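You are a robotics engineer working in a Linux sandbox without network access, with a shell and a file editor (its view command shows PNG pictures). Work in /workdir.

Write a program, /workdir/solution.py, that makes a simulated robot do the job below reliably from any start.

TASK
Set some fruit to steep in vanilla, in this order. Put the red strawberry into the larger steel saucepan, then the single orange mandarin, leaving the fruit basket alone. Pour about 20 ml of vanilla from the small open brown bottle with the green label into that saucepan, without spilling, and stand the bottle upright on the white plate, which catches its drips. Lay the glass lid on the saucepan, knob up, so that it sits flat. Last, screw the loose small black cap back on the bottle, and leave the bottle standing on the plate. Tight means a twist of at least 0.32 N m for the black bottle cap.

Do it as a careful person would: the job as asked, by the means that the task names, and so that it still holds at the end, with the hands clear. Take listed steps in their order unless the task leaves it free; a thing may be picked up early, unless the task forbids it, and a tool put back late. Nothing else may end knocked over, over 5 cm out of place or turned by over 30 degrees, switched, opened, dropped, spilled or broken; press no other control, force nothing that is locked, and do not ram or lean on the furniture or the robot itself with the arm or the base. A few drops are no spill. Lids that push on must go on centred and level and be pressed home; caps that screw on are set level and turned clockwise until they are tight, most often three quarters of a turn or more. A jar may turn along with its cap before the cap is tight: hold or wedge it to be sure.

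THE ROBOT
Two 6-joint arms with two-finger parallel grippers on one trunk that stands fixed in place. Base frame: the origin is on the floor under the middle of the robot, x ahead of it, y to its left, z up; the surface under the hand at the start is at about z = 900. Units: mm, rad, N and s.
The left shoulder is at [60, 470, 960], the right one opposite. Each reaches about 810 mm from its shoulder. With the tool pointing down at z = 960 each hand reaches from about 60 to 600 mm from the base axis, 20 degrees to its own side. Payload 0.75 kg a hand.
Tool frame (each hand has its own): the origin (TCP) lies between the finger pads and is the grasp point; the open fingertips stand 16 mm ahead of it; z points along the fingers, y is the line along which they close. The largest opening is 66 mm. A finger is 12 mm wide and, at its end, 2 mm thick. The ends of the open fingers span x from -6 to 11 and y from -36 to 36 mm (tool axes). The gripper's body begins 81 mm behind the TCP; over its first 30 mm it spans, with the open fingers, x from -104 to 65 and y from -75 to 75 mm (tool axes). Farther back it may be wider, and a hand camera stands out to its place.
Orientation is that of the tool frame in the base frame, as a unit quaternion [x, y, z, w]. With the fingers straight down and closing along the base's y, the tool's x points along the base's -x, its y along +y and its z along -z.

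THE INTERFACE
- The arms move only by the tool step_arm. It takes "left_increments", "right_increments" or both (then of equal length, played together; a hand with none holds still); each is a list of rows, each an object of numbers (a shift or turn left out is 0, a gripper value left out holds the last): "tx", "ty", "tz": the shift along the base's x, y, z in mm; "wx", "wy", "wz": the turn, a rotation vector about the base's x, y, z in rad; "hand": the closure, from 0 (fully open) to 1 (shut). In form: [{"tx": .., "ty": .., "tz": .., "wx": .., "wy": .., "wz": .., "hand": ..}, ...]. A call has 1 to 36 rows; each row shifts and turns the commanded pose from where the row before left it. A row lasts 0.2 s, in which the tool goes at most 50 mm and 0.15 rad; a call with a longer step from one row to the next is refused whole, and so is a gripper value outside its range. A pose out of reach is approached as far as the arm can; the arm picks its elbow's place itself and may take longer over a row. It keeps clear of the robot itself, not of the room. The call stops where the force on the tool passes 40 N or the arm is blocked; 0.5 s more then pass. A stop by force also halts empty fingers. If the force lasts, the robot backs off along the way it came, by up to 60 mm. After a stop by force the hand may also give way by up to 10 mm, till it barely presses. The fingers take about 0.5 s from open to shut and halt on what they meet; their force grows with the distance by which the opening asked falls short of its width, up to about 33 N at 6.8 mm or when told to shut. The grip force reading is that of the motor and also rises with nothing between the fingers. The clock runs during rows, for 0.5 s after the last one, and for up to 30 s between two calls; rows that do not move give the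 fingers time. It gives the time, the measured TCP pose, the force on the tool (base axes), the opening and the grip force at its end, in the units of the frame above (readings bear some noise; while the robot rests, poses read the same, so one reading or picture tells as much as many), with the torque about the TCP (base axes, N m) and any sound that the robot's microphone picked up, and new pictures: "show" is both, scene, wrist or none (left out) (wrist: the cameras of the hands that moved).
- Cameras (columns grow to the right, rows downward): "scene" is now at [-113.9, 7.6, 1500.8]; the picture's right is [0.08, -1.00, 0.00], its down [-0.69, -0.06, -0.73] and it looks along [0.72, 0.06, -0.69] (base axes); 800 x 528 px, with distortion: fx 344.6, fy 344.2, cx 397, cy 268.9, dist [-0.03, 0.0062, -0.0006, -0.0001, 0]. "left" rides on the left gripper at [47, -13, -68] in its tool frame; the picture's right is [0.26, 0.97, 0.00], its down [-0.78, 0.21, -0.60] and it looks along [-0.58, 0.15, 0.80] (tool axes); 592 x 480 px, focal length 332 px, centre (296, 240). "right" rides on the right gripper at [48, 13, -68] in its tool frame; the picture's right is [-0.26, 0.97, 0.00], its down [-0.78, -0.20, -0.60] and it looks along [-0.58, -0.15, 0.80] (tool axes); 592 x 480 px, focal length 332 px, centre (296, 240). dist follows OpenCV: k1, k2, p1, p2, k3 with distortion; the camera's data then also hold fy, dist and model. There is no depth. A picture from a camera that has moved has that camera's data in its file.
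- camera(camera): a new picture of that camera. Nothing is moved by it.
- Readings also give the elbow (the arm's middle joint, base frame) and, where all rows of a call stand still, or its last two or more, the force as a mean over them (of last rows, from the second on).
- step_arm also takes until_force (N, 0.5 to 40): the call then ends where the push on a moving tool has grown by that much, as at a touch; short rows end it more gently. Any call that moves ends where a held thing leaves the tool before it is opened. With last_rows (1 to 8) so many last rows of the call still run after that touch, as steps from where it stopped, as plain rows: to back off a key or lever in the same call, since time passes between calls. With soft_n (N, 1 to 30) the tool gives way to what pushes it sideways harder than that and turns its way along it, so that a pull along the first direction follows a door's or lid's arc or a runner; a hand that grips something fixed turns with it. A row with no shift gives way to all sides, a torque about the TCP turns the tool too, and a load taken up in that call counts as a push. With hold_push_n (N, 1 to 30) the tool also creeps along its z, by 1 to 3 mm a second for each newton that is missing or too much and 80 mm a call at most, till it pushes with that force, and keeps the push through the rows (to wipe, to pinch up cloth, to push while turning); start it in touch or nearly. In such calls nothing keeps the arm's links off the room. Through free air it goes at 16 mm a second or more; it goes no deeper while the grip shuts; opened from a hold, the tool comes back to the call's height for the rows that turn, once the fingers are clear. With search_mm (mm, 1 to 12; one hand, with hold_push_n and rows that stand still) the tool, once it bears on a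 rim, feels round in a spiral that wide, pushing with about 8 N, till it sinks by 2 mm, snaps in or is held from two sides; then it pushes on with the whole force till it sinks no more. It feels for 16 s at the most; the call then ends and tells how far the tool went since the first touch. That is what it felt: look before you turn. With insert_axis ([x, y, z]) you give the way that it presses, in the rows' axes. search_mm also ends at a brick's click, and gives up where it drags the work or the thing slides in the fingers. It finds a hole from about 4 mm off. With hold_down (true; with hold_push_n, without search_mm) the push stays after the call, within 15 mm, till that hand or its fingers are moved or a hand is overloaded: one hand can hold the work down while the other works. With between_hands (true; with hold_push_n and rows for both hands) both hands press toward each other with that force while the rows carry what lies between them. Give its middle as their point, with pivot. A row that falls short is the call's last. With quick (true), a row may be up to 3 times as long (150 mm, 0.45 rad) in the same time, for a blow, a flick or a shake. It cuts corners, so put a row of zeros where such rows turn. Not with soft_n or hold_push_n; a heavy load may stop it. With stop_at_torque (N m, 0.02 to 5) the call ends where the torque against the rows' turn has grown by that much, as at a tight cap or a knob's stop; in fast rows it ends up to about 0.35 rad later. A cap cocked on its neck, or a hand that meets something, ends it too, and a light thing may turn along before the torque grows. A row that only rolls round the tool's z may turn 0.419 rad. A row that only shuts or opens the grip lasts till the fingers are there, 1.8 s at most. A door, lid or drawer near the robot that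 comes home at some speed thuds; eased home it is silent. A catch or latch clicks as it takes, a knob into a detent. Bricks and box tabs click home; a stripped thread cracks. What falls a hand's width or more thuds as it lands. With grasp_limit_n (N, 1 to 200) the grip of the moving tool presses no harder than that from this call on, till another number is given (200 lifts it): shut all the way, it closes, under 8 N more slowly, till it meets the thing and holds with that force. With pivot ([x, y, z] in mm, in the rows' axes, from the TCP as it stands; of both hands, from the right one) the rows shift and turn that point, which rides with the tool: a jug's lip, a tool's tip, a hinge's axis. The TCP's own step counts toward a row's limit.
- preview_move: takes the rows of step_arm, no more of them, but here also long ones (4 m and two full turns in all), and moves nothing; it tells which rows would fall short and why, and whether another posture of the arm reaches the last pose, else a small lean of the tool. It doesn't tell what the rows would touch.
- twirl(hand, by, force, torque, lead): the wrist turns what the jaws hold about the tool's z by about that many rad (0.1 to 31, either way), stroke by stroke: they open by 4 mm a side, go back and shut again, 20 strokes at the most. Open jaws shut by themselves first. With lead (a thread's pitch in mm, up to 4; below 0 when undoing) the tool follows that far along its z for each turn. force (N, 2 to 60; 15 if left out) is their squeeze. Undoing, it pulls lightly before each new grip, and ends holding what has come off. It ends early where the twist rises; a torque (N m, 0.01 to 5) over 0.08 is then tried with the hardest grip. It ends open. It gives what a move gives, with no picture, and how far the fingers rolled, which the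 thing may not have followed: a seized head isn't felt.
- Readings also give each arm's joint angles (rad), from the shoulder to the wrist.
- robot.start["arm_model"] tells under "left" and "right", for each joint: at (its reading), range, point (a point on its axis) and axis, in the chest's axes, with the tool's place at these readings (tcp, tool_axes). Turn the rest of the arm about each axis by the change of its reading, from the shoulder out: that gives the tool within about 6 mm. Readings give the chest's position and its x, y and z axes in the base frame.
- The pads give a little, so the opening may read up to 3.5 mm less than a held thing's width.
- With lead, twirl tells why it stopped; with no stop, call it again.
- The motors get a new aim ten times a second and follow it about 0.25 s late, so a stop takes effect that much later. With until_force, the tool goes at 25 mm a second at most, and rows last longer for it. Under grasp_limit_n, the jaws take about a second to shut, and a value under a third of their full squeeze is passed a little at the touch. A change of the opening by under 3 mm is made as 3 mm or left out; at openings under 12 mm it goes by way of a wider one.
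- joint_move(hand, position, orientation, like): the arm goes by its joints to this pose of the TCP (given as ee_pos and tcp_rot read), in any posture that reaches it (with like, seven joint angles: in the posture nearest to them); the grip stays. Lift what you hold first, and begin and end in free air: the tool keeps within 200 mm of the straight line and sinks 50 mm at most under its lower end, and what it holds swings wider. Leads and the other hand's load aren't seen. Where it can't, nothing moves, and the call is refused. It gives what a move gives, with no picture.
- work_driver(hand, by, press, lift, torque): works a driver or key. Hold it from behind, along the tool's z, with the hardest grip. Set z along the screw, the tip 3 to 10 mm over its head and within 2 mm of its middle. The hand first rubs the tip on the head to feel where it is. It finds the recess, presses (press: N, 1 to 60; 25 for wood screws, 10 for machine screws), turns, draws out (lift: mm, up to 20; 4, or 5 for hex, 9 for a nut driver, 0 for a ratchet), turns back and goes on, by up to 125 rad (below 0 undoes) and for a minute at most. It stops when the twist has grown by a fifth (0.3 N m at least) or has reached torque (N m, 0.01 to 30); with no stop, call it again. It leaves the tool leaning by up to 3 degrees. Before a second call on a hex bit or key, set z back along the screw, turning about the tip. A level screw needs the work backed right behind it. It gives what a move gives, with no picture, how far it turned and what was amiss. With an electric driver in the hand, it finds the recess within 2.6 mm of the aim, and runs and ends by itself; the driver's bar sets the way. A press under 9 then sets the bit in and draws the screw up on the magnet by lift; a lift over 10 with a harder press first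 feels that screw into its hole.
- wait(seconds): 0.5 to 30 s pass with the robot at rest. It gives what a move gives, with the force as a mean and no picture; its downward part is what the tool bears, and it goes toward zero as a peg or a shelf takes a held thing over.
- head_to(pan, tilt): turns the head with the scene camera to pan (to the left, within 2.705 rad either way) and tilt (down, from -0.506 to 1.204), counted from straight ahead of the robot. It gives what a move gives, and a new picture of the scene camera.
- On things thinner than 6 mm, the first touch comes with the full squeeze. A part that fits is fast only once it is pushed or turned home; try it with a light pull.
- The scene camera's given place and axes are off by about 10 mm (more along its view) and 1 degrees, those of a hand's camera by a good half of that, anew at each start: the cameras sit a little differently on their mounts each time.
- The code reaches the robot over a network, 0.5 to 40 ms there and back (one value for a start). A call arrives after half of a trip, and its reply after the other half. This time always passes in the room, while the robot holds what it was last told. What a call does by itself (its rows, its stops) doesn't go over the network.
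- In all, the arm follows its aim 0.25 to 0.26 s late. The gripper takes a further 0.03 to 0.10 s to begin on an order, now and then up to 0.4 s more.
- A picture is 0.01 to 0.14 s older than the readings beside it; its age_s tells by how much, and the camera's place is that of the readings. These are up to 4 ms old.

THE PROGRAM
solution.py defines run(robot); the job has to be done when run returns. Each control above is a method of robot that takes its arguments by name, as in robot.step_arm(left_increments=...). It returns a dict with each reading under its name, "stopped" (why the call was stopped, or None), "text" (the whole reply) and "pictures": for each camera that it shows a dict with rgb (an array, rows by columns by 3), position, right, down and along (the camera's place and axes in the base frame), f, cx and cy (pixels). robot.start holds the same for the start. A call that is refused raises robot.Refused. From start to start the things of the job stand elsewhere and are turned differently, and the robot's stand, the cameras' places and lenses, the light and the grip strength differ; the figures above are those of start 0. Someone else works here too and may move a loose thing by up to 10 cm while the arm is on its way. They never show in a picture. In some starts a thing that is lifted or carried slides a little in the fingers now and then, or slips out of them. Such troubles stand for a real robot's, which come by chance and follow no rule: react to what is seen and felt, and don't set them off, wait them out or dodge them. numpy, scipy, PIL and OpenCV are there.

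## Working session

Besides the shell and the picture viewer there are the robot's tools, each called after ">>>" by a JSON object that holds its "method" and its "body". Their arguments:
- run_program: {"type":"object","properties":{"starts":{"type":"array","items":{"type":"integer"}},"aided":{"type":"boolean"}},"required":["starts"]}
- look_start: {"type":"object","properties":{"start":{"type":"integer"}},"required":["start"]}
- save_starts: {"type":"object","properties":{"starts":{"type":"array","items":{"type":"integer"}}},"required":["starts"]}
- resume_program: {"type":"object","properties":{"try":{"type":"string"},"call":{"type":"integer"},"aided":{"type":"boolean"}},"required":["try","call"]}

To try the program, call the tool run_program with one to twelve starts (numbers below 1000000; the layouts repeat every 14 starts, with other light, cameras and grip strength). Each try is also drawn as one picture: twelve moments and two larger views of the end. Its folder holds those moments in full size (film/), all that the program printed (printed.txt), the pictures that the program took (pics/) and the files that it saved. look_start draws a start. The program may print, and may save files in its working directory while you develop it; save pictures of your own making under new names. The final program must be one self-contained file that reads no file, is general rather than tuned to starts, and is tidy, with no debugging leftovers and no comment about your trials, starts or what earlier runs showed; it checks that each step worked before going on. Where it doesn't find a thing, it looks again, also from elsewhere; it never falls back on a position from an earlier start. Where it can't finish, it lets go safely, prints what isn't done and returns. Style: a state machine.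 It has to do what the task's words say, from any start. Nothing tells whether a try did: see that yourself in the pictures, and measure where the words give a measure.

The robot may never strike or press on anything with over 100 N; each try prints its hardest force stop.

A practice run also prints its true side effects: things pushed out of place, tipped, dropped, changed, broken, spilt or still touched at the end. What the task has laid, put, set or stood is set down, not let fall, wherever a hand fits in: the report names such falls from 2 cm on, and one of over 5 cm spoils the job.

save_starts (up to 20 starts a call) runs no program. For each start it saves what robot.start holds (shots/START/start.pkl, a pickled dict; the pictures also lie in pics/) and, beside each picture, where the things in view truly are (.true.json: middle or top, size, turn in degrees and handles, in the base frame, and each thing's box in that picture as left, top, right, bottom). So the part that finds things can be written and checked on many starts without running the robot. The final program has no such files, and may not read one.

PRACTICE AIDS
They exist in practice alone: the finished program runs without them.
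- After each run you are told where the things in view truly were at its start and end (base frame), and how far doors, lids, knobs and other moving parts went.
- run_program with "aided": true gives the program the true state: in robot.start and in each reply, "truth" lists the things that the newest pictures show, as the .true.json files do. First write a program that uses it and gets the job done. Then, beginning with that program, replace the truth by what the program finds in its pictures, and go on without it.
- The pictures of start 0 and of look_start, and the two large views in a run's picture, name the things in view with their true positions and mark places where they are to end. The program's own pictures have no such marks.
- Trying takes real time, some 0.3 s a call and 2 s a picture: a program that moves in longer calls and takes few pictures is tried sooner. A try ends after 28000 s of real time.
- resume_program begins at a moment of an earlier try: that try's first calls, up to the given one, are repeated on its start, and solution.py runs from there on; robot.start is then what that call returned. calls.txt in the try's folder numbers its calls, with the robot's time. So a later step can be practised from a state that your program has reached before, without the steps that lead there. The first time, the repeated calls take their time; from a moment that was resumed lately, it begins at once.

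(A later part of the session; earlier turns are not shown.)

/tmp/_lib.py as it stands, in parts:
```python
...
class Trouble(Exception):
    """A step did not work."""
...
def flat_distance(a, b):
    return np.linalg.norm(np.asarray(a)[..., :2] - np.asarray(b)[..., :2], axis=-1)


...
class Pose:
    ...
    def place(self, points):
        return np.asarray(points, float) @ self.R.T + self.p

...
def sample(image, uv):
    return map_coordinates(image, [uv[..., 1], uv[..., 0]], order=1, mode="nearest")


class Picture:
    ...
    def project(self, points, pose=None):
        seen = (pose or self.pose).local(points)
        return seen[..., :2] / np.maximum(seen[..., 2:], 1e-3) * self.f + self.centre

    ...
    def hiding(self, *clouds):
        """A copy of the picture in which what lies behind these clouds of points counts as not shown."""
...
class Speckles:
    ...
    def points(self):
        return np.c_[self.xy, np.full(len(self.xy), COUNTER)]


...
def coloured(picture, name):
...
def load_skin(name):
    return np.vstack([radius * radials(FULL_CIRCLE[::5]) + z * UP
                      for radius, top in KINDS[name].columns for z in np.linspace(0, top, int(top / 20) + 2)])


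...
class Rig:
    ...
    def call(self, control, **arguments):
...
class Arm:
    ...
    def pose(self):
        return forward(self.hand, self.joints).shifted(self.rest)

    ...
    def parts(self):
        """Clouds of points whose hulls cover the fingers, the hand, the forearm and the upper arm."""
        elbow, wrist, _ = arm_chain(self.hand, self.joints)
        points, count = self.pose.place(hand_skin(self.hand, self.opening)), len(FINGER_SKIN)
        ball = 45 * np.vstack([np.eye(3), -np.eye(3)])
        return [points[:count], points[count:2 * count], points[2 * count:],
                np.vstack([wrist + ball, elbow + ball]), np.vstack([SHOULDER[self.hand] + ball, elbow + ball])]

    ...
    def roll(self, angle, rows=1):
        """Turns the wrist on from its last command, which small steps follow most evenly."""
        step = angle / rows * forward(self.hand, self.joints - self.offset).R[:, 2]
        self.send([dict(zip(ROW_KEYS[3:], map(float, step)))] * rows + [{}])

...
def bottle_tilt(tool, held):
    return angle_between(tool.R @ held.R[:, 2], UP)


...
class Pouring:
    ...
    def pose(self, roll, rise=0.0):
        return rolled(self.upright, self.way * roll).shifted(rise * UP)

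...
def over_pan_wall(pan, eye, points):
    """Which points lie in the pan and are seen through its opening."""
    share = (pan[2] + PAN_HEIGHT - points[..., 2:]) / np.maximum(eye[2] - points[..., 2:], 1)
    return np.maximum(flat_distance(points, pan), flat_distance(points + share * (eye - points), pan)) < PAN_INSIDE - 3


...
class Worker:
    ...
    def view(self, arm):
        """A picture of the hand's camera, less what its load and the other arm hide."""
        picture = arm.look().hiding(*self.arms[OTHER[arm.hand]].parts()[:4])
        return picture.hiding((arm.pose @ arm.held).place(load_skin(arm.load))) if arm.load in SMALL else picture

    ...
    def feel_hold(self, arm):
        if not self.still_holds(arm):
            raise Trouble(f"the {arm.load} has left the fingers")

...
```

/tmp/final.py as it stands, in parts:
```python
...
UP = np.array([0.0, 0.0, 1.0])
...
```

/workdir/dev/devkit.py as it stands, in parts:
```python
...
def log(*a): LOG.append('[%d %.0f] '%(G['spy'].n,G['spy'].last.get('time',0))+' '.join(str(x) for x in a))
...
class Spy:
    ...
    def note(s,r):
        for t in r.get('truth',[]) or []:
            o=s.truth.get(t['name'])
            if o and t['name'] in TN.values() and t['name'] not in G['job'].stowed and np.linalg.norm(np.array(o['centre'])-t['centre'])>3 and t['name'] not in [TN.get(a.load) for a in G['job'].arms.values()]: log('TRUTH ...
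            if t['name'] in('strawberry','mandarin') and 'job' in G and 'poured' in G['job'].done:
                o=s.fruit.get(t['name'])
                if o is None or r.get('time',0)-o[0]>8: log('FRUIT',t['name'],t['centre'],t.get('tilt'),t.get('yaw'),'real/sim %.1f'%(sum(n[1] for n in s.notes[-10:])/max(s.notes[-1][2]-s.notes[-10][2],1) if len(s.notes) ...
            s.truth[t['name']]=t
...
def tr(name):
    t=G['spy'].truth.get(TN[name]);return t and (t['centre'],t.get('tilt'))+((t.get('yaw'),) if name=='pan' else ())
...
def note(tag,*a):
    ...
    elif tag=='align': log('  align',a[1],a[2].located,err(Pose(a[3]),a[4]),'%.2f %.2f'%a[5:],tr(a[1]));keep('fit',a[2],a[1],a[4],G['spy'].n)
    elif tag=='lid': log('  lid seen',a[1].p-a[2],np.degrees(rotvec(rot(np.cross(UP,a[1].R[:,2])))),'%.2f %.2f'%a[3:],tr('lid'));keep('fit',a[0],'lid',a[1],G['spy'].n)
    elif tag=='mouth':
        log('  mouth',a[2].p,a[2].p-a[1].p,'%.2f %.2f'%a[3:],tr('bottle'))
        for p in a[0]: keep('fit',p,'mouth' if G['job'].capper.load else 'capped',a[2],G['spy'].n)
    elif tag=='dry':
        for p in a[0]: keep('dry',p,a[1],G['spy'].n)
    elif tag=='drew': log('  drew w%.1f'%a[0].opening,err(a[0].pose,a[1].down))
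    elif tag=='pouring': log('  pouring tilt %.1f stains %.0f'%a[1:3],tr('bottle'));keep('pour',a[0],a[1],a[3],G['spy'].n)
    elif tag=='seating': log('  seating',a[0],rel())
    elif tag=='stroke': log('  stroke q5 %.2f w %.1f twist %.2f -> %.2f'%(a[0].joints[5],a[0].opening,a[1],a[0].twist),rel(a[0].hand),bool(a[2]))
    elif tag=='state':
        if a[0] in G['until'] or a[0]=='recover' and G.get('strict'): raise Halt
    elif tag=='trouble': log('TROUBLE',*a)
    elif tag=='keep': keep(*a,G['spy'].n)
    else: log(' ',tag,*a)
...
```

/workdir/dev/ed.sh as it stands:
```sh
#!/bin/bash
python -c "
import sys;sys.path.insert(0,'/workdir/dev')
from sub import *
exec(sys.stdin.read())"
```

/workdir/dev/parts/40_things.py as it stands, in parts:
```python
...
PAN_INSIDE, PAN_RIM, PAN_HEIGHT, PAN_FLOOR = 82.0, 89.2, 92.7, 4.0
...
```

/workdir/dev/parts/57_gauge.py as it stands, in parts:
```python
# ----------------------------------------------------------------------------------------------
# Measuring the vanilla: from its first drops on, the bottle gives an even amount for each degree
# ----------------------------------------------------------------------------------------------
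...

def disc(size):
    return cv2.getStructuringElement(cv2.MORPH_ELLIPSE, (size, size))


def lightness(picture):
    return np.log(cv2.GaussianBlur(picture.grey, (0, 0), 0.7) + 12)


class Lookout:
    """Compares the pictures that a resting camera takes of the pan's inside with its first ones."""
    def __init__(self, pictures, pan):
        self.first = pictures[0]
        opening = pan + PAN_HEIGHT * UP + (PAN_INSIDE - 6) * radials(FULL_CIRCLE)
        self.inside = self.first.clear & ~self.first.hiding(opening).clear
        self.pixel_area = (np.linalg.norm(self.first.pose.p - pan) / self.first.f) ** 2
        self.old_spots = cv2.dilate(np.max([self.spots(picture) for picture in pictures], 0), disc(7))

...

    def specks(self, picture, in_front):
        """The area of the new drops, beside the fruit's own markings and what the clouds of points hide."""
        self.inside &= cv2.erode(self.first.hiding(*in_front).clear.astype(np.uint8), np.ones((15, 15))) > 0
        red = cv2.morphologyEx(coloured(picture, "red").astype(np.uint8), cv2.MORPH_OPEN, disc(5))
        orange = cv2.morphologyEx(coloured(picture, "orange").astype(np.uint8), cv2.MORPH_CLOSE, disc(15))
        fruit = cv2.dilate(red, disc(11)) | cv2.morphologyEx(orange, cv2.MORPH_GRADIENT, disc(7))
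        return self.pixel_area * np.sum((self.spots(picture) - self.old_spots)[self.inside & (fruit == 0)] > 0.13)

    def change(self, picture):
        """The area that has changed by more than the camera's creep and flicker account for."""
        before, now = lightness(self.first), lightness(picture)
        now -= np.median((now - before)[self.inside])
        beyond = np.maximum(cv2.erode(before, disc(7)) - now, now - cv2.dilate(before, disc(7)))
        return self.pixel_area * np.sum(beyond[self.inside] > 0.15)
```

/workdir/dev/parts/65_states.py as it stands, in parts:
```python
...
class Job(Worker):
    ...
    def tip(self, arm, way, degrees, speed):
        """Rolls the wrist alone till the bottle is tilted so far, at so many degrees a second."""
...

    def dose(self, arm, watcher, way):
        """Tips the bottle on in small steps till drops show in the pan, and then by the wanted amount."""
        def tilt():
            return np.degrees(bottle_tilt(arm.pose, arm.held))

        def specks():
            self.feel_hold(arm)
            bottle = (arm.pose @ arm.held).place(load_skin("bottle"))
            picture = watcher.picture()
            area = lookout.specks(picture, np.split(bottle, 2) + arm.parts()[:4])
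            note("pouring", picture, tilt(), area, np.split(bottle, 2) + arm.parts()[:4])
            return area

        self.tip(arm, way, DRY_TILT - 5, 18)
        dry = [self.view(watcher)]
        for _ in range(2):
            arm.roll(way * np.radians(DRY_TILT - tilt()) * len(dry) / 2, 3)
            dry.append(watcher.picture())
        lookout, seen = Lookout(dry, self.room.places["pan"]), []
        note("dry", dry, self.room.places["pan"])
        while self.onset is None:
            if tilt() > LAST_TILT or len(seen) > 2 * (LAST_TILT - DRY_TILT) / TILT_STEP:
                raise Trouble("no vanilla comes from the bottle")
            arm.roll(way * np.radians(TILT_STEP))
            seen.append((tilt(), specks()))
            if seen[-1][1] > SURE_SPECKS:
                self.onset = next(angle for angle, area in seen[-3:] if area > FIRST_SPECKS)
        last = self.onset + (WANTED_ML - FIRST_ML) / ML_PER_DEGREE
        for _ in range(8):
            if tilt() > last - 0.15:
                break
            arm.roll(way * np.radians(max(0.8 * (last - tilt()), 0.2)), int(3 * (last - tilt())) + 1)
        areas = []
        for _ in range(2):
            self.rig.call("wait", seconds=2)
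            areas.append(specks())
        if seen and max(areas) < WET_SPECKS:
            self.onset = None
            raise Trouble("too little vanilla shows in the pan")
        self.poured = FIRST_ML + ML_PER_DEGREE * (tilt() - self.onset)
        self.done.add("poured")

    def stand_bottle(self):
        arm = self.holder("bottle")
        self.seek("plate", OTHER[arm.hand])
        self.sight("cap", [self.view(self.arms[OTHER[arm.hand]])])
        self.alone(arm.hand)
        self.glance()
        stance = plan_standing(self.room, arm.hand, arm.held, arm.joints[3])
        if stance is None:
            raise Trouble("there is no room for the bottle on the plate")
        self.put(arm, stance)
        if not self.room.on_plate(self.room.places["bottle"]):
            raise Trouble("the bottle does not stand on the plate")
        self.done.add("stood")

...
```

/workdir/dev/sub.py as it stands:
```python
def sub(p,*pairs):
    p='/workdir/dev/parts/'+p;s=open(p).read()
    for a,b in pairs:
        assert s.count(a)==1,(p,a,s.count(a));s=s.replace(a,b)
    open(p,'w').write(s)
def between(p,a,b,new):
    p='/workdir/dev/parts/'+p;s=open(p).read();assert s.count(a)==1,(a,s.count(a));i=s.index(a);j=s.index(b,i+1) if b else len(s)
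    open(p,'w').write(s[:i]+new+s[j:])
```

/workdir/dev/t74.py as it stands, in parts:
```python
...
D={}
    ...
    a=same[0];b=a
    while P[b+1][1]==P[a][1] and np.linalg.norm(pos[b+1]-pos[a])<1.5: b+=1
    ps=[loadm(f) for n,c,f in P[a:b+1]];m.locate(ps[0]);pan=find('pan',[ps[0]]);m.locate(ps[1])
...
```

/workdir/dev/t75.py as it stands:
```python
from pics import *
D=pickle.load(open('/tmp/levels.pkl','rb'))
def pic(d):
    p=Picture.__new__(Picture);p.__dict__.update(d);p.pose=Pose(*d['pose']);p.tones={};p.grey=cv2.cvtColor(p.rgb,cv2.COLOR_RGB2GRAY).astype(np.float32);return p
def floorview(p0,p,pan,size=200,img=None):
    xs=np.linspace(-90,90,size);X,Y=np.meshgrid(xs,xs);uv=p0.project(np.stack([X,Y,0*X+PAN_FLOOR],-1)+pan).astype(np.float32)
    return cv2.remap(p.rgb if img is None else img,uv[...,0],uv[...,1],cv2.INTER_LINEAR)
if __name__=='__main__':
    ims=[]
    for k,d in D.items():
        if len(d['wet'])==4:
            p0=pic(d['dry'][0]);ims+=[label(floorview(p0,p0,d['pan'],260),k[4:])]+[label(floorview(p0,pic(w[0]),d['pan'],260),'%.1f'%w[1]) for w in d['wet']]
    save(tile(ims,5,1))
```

View /tmp/a.png

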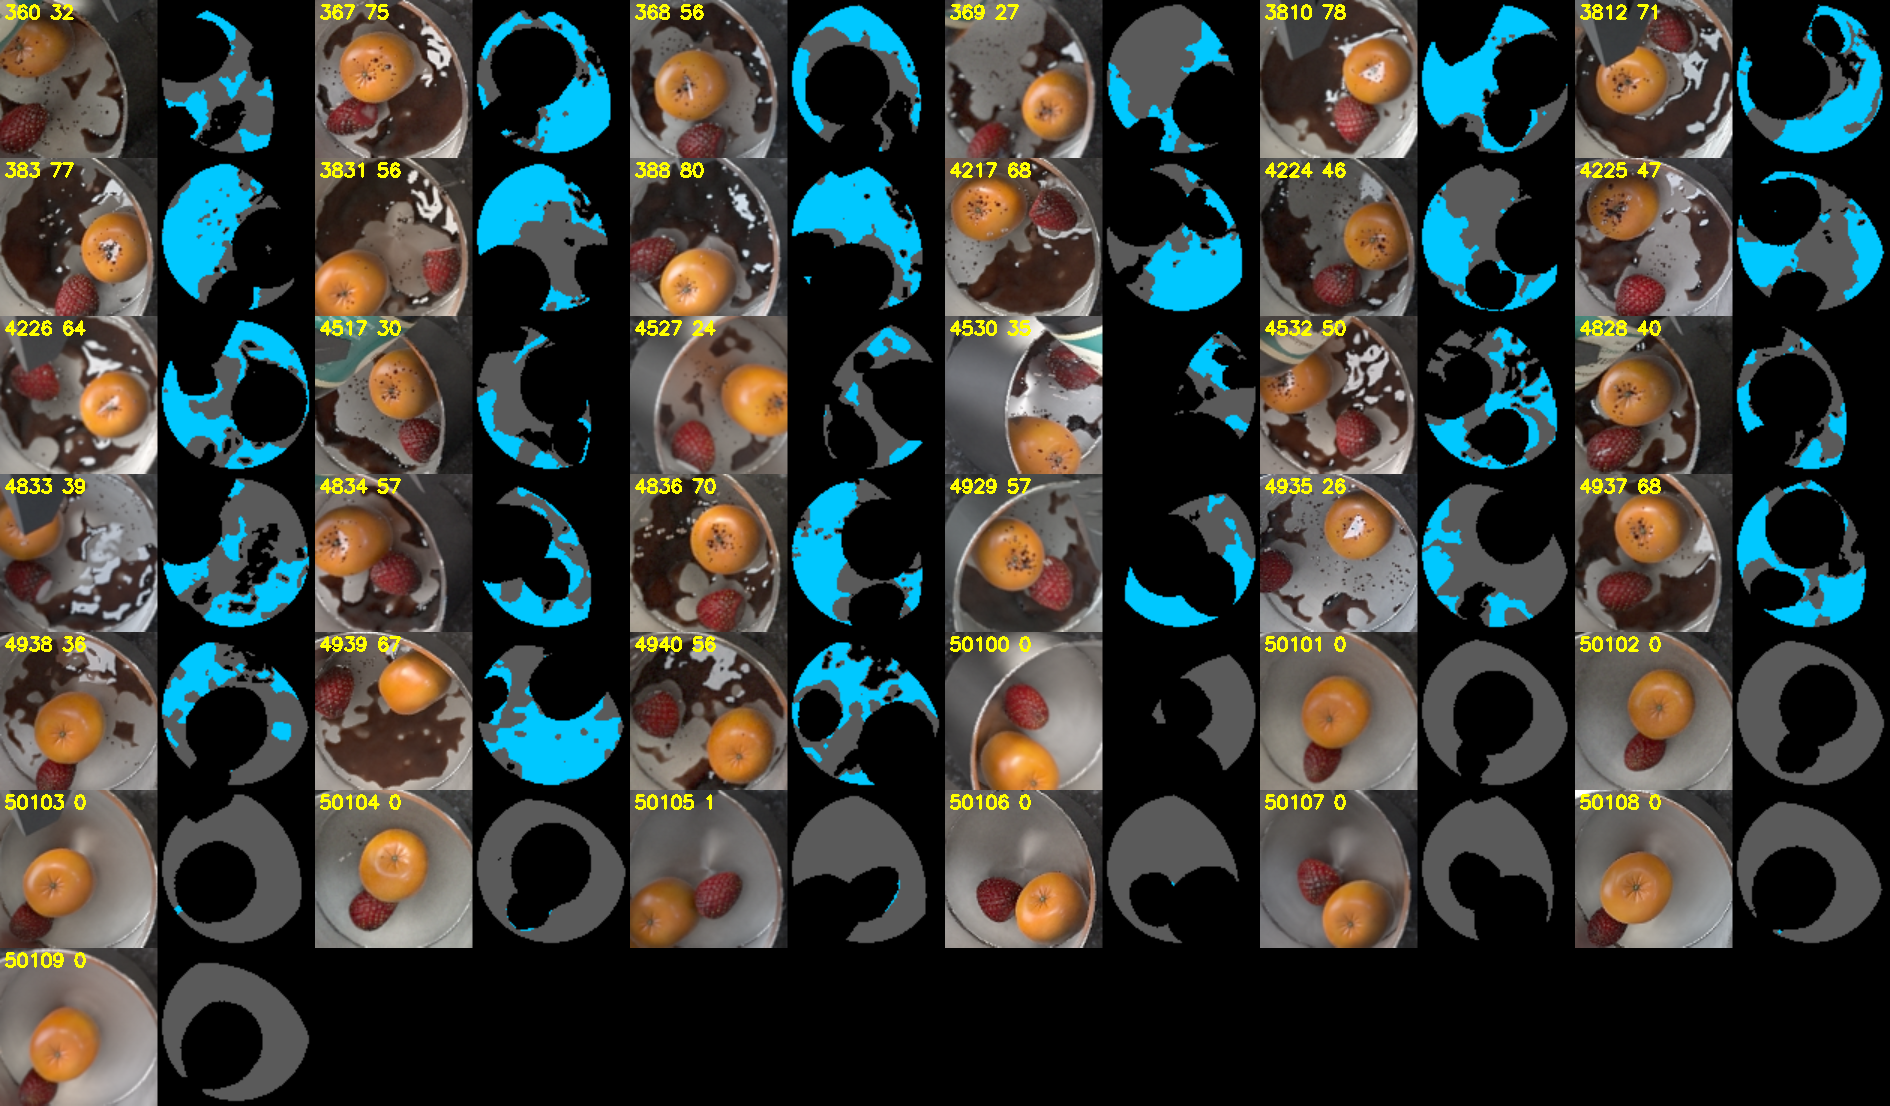

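```bash
cd /workdir/dev; ./ed.sh <<'E'
between('57_gauge.py','# Measuring the vanilla','def disc','''# Measuring the vanilla: its first drops speckle the pan, and then a dark pool spreads over the floor
# ----------------------------------------------------------------------------------------------

WANTED_ML = 20.0
ML_PER_DEGREE = 5.0                   # from its first drops on, the bottle gives this evenly
DRY_TILT, LAST_TILT, TILT_STEP = 77.0, 100.0, 0.4     # degrees
FIRST_SPECKS, SURE_SPECKS, WET_SPECKS = 50.0, 170.0, 260.0      # square mm
POOL_SHARES, POOL_ML = (0, 0.04, 0.1, 0.28, 0.45, 0.6, 0.8), (10, 12.5, 14.7, 18, 20, 22, 27)
CALM_AREA = 60.0                      # square mm that may change while all lies still


''')
sub('57_gauge.py',
('''        self.old_spots = cv2''','''        grid = np.moveaxis(np.mgrid[-78:79:1.5, -78:79:1.5, 0:1], 0, -1)[:, :, 0] + pan + PAN_FLOOR * UP
        self.grid = self.first.project(grid)
        self.floor = over_pan_wall(pan, self.first.pose.p, grid) & (flat_distance(grid, pan) < 74)
        self.old_spots = cv2'''),
('''    def specks(self, picture, in_front):
        """The area of the new drops, beside the fruit's own markings and what the clouds of points hide."""
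        self.inside &= cv2.erode(self.first.hiding(*in_front).clear.astype(np.uint8), np.ones((15, 15))) > 0
''','''    def hide(self, clouds):
        """Leaves out what lies behind these clouds of points."""
        self.inside &= cv2.erode(self.first.hiding(*clouds).clear.astype(np.uint8), np.ones((15, 15))) > 0

    def specks(self, picture):
        """The area of the new drops, beside the fruit's own markings."""
'''),
('''    def change(self, picture):''','''    def bare_floor(self, picture):
        """Which points of the floor's grid are in view beside the fruit, which is lighter than the vanilla."""
        steel = np.percentile(self.first.grey[self.inside], 60)
        fruit = (coloured(picture, "red") | coloured(picture, "orange")) & (picture.rgb[..., 0] > 0.6 * steel)
        fruit = cv2.dilate(cv2.morphologyEx(fruit.astype(np.uint8), cv2.MORPH_OPEN, disc(5)), disc(11))
        return self.floor & (sample((self.inside & (fruit == 0)).astype(np.float32), self.grid) > 0.5)

    def pool(self, picture):
        """The share of the floor in view that has turned dark, glints aside."""
        def spread(values):
            return cv2.GaussianBlur(values, (0, 0), 2) + 1e-3 * cv2.GaussianBlur(values, (0, 0), 12)
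        was_bare = self.bare_floor(self.first).astype(float)
        dry = spread(was_bare * sample(lightness(self.first), self.grid)) / (spread(was_bare) + 1e-12)
        gain = sample(lightness(picture), self.grid) - dry
        dark = cv2.morphologyEx((gain < -0.47).astype(np.uint8), cv2.MORPH_OPEN, disc(3))
        counted = self.bare_floor(picture) & (gain < 0.35)
        return dark[counted].sum() / max(counted.sum(), 300)

    def change(self, picture):'''))
between('65_states.py','    def dose(self','    def stand_bottle','''    def dose(self, arm, watcher, way):
        """Tips the bottle on in small steps till drops show in the pan, and then till the pool is wide enough."""
        def tilt():
            return np.degrees(bottle_tilt(arm.pose, arm.held))

        def tip_on(degrees):
            aim = tilt() + degrees
            for _ in range(8):
                if tilt() > aim - 0.15:
                    break
                arm.roll(way * np.radians(max(0.8 * (aim - tilt()), 0.2)), int(3 * (aim - tilt())) + 1)

        def look(pause=0.0):
            if pause:
                self.rig.call("wait", seconds=pause)
            self.feel_hold(arm)
            lookout.hide(np.split((arm.pose @ arm.held).place(load_skin("bottle")), 2) + arm.parts()[:4])
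            picture = watcher.picture()
            note("pouring", picture, tilt(), lookout, np.split((arm.pose @ arm.held).place(load_skin("bottle")), 2) + arm.parts()[:4])
            return picture

        self.tip(arm, way, DRY_TILT - 5, 18)
        dry = [self.view(watcher)]
        for _ in range(2):
            arm.roll(way * np.radians(DRY_TILT - tilt()) * len(dry) / 2, 3)
            dry.append(watcher.picture())
        lookout, seen = Lookout(dry, self.room.places["pan"]), []
        note("dry", dry, self.room.places["pan"])
        # In a pan that is wet already, the pool tells less than the tilt.
        most = (WANTED_ML + (6 if self.onset is None else -2)) / ML_PER_DEGREE
        for _ in range(int(2 * (LAST_TILT - DRY_TILT) / TILT_STEP)):
            if tilt() > LAST_TILT:
                break
            if self.onset is None:
                arm.roll(way * np.radians(TILT_STEP))
                seen.append((tilt(), lookout.specks(look())))
                if seen[-1][1] > SURE_SPECKS:
                    self.onset = next(angle for angle, area in seen[-3:] if area > FIRST_SPECKS)
                continue
            lacking = (WANTED_ML - self.poured) / ML_PER_DEGREE
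            tip_on(max(self.onset + 2 - tilt(), np.clip(lacking, 0.25, 0.9) if self.poured else 0))
            pictures = [look(pause) for pause in (1.5, 0.5, 0.5, 0.5, 0.5)]
            self.poured = np.interp(np.mean([lookout.pool(picture) for picture in pictures]), POOL_SHARES, POOL_ML)
            note("level", tilt(), self.onset, self.poured)
            if self.poured < POOL_ML[1] and max(map(lookout.specks, pictures)) < WET_SPECKS:
                self.onset = tilt() - 1.5
            if self.poured > WANTED_ML - 0.8 or tilt() > self.onset + most:
                return self.done.add("poured")
        raise Trouble("no vanilla comes from the bottle")

''')
sub('../devkit.py',("""log('  pouring tilt %.1f stains %.0f'%a[1:3],tr('bottle'))""","""log('  pouring tilt %.1f stains %.0f pool %.2f'%(a[1],a[2].specks(a[0]),a[2].pool(a[0])),tr('bottle'))"""))
E
sed -i 's/pos\[b+1\]-pos\[a\])<1.5/pos[b+1]-pos[a])<9/' t74.py; python t74.py >/dev/null
cat > t77.py <<'E'
from t75 import *
for k,d in D.items():
    L=Lookout([pic(x) for x in d['dry']],d['pan']);L.hide(d['wet'][0][2])
    st=[pic(w[0]) for w in d['steps'][-7:]];w=[pic(w[0]) for w in d['wet']]
    print(k,'specks',[int(L.specks(p)) for p in st+w],'pool',np.array([L.pool(p) for p in st[-2:]+w]))
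E
python t77.py
```

```text
036_start0 specks [1, 0, 10, 13, 18, 27, 387, 765] pool [0.01 0.03 0.33]
036_start7 specks [2, 1, 0, 9, 47, 110, 291, 1153] pool [0.   0.01 0.76]
036_start8 specks [0, 0, 0, 0, 61, 119, 283, 973] pool [0.   0.   0.53]
036_start9 specks [0, 0, 2, 0, 0, 42, 200, 1042] pool [0.   0.   0.29]
038_start10 specks [3, 1, 0, 1, 0, 177, 301, 532, 864, 662, 417] pool [0.   0.01 0.01 0.1  0.29 0.75]
038_start12 specks [3, 8, 14, 108, 206, 217, 390, 1494, 826, 1163, 1383] pool [0.   0.01 0.16 0.42 0.48 0.72]
038_start3 specks [0, 0, 1, 0, 2, 148, 281, 598, 1045, 1308, 883] pool [0.   0.01 0.04 0.11 0.27 0.77]
038_start31 specks [0, 0, 0, 0, 51, 118, 454, 682, 1217, 1243, 1343] pool [0.   0.   0.06 0.44 0.7  0.55]
038_start8 specks [1, 0, 0, 7, 76, 257, 459, 614, 1360, 1398, 1090] pool [0.   0.02 0.03 0.39 0.45 0.81]
042_start17 specks [1, 1, 1, 2, 39, 75, 283, 824] pool [0.   0.   0.68]
042_start24 specks [0, 0, 0, 1, 0, 204, 351, 1640] pool [0.   0.   0.47]
042_start25 specks [1, 2, 2, 0, 0, 0, 291, 1422] pool [0.   0.01 0.45]
042_start26 specks [0, 0, 0, 0, 9, 182, 385, 1137] pool [0.01 0.01 0.64]
045_start17 specks [4, 8, 5, 11, 25, 34, 193, 740] pool [0.   0.02 0.43]
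045_start27 specks [0, 0, 0, 0, 0, 125, 348, 704] pool [0.   0.   0.27]
045_start30 specks [0, 0, 0, 0, 19, 17, 5, 445] pool [0.01 0.06 0.4 ]
045_start32 specks [23, 80, 75, 68, 69, 66, 120, 1559] pool [0.   0.06 0.58]
048_start28 specks [17, 14, 10, 18, 32, 60, 137, 509] pool [0.02 0.06 0.46]
048_start33 specks [1, 0, 0, 0, 2, 1, 202, 1777] pool [0.01 0.02 0.41]
048_start34 specks [1, 1, 14, 27, 64, 170, 414, 676] pool [0.   0.   0.62]
048_start36 specks [0, 30, 40, 38, 95, 197, 373, 1332] pool [0.   0.01 0.72]
049_start29 specks [6, 8, 12, 40, 47, 70, 174, 691, 572] pool [0.   0.   0.71 0.66]
049_start35 specks [1, 0, 0, 1, 26, 51, 338, 1250, 1615] pool [0.   0.   0.24 0.27]
049_start37 specks [0, 0, 1, 18, 90, 109, 189, 964, 572] pool [0.   0.   0.63 0.71]
049_start38 specks [1, 1, 1, 3, 2, 5, 262, 1035, 1082] pool [0.   0.   0.51 0.36]
049_start39 specks [5, 3, 0, 15, 30, 143, 414, 958, 500] pool [0.   0.01 0.35 0.68]
049_start40 specks [11, 7, 7, 7, 13, 117, 209, 1688, 1434] pool [0.   0.   0.39 0.54]
050_start100 specks [134, 134, 155, 155, 244, 288, 337, 870, 837] pool [0.01 0.01 0.48 0.68]
050_start101 specks [53, 34, 29, 74, 292, 302, 415, 1245, 1150] pool [0.01 0.01 0.29 0.45]
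050_start102 specks [125, 124, 149, 159, 230, 318, 447, 1763, 1673] pool [0.   0.   0.42 0.54]
050_start103 specks [65, 98, 176, 372, 354, 412, 606, 1838, 2063] pool [0.   0.   0.52 0.52]
050_start104 specks [19, 59, 101, 223, 209, 321, 300, 1225, 1332] pool [0.01 0.01 0.41 0.66]
050_start105 specks [35, 24, 223, 207, 266, 345, 746, 1505, 1494] pool [0.   0.03 0.43 0.48]
050_start106 specks [68, 59, 35, 73, 88, 234, 410, 1387, 1121] pool [0.01 0.01 0.34 0.19]
050_start107 specks [63, 130, 386, 438, 444, 568, 843, 1940, 1284] pool [0.03 0.01 0.5  0.81]
050_start108 specks [98, 109, 136, 153, 355, 429, 566, 1759, 1878] pool [0.   0.   0.14 0.29]
050_start109 specks [0, 1, 35, 40, 24, 85, 195, 942, 1017] pool [0.   0.   0.37 0.73]
```

```bash
cd /workdir/dev; ls; cat exp.sh; cat e21.py; cat e26.py; cat e30.py; cat e31.py; cat dump.py; wc -l parts/*
```

```text
an.sh
an1.py
an2.py
an3.py
devkit.py
dump.py
e10.py
e11.py
e12.py
e13.py
e14.py
e15.py
e16.py
e17.py
e18.py
e19.py
e2.py
e20.py
e21.py
e22.py
e23.py
e24.py
e25.py
e26.py
e27.py
e28.py
e29.py
e3.py
e30.py
e31.py
e4.py
e5.py
e6.py
e7.py
e8.py
e9.py
ed.sh
ep.py
exp.sh
final.py
final_v1.py
fing.pkl
fing.py
kin0.py
lg.sh
lib.py
mont.py
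offl.py
parts
pics.py
pools.py
sub.py
t1.py
t10.py
t11.py
t12.py
t13.py
t14.py
t15.py
t16.py
t17.py
t18.py
t19.py
t2.py
t20.py
t21.py
t22.py
t23.py
t24.py
t25.py
t26.py
t27.py
t28.py
t29.py
t3.py
t4.py
t40.py
t41.py
t42.py
t43.py
t44.py
t45.py
t46.py
t47.py
t48.py
t49.py
t5.py
t50.py
t6.py
t60.py
t61.py
t62.py
t63.py
t64.py
t65.py
t66.py
t67.py
t68.py
t69.py
t7.py
t70.py
t71.py
t72.py
t73.py
t74.py
t75.py
t76.py
t77.py
t8.py
t8b.py
t9.py
v.py
#!/bin/bash
cd /workdir/dev; cat parts/[1-6]*.py devkit.py $1 > ../solution.py
def body(job,spy):
    def dose(self,arm,watcher,way): self.done.add('poured');self.tip(arm,way,60,30)
    Job.dose=dose
    states(job)
def body(job,spy):
    states(job)
def dump_bottle(job,arm):
    side=-INWARD[arm.hand] if INWARD['right']>0 else INWARD[arm.hand]
    y=-1 if arm.hand=='right' else 1
    arm.line(leaned_out(arm.hand,arm.pose.shifted(45*UP)),100)
    job.tip(arm,1 if arm.joints[5]>0 else -1,0,60) if bottle_tilt(arm.pose,arm.held)>0.4 else 0
    q=arm.joints.copy();goal=q.copy();goal[0]=0.12*y
    arm.move(q+np.outer(eased(14),goal-q))
    p=arm.pose;reach=flat_distance(p.p,SHOULDER[arm.hand]);to=p.shifted(-(reach-400)*heading(goal[0])+(1040-p.p[2])*UP) if reach>400 else p
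    try: arm.line(to,120)
    except Trouble as t: print(t)
    way=-np.sign(arm.joints[5])
    rolls=np.linspace(0,3.05,60)*way;tl=[np.degrees(bottle_tilt(rolled(arm.pose,r),arm.held)) for r in rolls]
    r=rolls[np.argmin(np.abs(np.array(tl)-117))]
    arm.move(arm.joints+np.outer(np.linspace(0,r,9)[1:],ROLL));job.rig.call('wait',seconds=7)
    print('dumped at',(arm.pose@arm.held).place([0,0,123]),'tilt %.0f w %.0f'%(np.degrees(bottle_tilt(arm.pose,arm.held)),arm.opening))
def body(job,spy):
    arm=min(job.arms.values(),key=lambda a:a.opening)
    arm.load,arm.held='bottle',GRIPS['bottle'].hold(np.radians(60))
    print(arm.hand,arm.joints,np.degrees(bottle_tilt(arm.pose,arm.held)))
    other=job.arms[OTHER[arm.hand]]
    other.line(leaned_out(other.hand,other.pose.shifted(40*UP)),100)
    q=other.joints.copy();goal=q.copy();goal[0]=0
    other.move(q+np.outer(eased(10),goal-q))
    ups=[(bottle_tilt(rolled(arm.pose,r),arm.held),r) for r in np.linspace(-1.5,1.5,61)]
    arm.line(leaned_out(arm.hand,arm.pose.shifted(20*UP)),100)
    arm.move(arm.joints+np.outer(eased(8)*min(ups)[1],ROLL))
    dump_bottle(job,arm)
def dump_bottle(job,arm):
    side=-INWARD[arm.hand] if INWARD['right']>0 else INWARD[arm.hand]
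    y=-1 if arm.hand=='right' else 1
    arm.line(leaned_out(arm.hand,arm.pose.shifted(45*UP)),100)
    job.tip(arm,1 if arm.joints[5]>0 else -1,0,60) if bottle_tilt(arm.pose,arm.held)>0.4 else 0
    q=arm.joints.copy();goal=q.copy();goal[0]=0.12*y
    arm.move(q+np.outer(eased(14),goal-q))
    p=arm.pose;reach=flat_distance(p.p,SHOULDER[arm.hand]);to=p.shifted(-(reach-400)*heading(goal[0])+(1040-p.p[2])*UP) if reach>400 else p
    try: arm.line(to,120)
    except Trouble as t: print(t)
    way=-np.sign(arm.joints[5])
    rolls=np.linspace(0,3.05,60)*way;tl=[np.degrees(bottle_tilt(rolled(arm.pose,r),arm.held)) for r in rolls]
    r=rolls[np.argmin(np.abs(np.array(tl)-117))]
    arm.move(arm.joints+np.outer(np.linspace(0,r,9)[1:],ROLL));job.rig.call('wait',seconds=7)
    print('dumped at',(arm.pose@arm.held).place([0,0,123]),'tilt %.0f w %.0f'%(np.degrees(bottle_tilt(arm.pose,arm.held)),arm.opening))
def body(job,spy):
    room=job.room
    b=at_height(spy.truth[TN['bottle']]['centre'],COUNTER)
    room.places={'bottle':b,'plate':np.array([0,2000.,900])}
    st=plan_grasp(room,'right','bottle');arm=job.arms['right']
    arm.swing(leaned_out('right',st.back.shifted(110*UP)),300);arm.line(st.back,150);arm.settle(st.back,2);arm.line(st.down,100);arm.grip(0)
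    arm.load,arm.held='bottle',st.held
    arm.line(leaned_out('right',st.down.shifted(90*UP)),150)
    dump_bottle(job,arm)
def dump_bottle(job,arm):
    side=-INWARD[arm.hand] if INWARD['right']>0 else INWARD[arm.hand]
    y=-1 if arm.hand=='right' else 1
    arm.line(leaned_out(arm.hand,arm.pose.shifted(45*UP)),100)
    job.tip(arm,1 if arm.joints[5]>0 else -1,0,60) if bottle_tilt(arm.pose,arm.held)>0.4 else 0
    q=arm.joints.copy();goal=q.copy();goal[0]=0.12*y
    arm.move(q+np.outer(eased(14),goal-q))
    p=arm.pose;reach=flat_distance(p.p,SHOULDER[arm.hand]);to=p.shifted(-(reach-400)*heading(goal[0])+(1040-p.p[2])*UP) if reach>400 else p
    try: arm.line(to,120)
    except Trouble as t: print(t)
    way=-np.sign(arm.joints[5])
    rolls=np.linspace(0,3.05,60)*way;tl=[np.degrees(bottle_tilt(rolled(arm.pose,r),arm.held)) for r in rolls]
    r=rolls[np.argmin(np.abs(np.array(tl)-117))]
    arm.move(arm.joints+np.outer(np.linspace(0,r,9)[1:],ROLL));job.rig.call('wait',seconds=7)
    print('dumped at',(arm.pose@arm.held).place([0,0,123]),'tilt %.0f w %.0f'%(np.degrees(bottle_tilt(arm.pose,arm.held)),arm.opening))
     6 parts/00_head.py
   152 parts/10_geometry.py
   145 parts/20_pictures.py
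   183 parts/30_map.py
   354 parts/40_things.py
   120 parts/45_room.py
   268 parts/50_arms.py
   330 parts/55_plans.py
    75 parts/57_gauge.py
   316 parts/60_job.py
   667 parts/65_states.py
  2616 total
```

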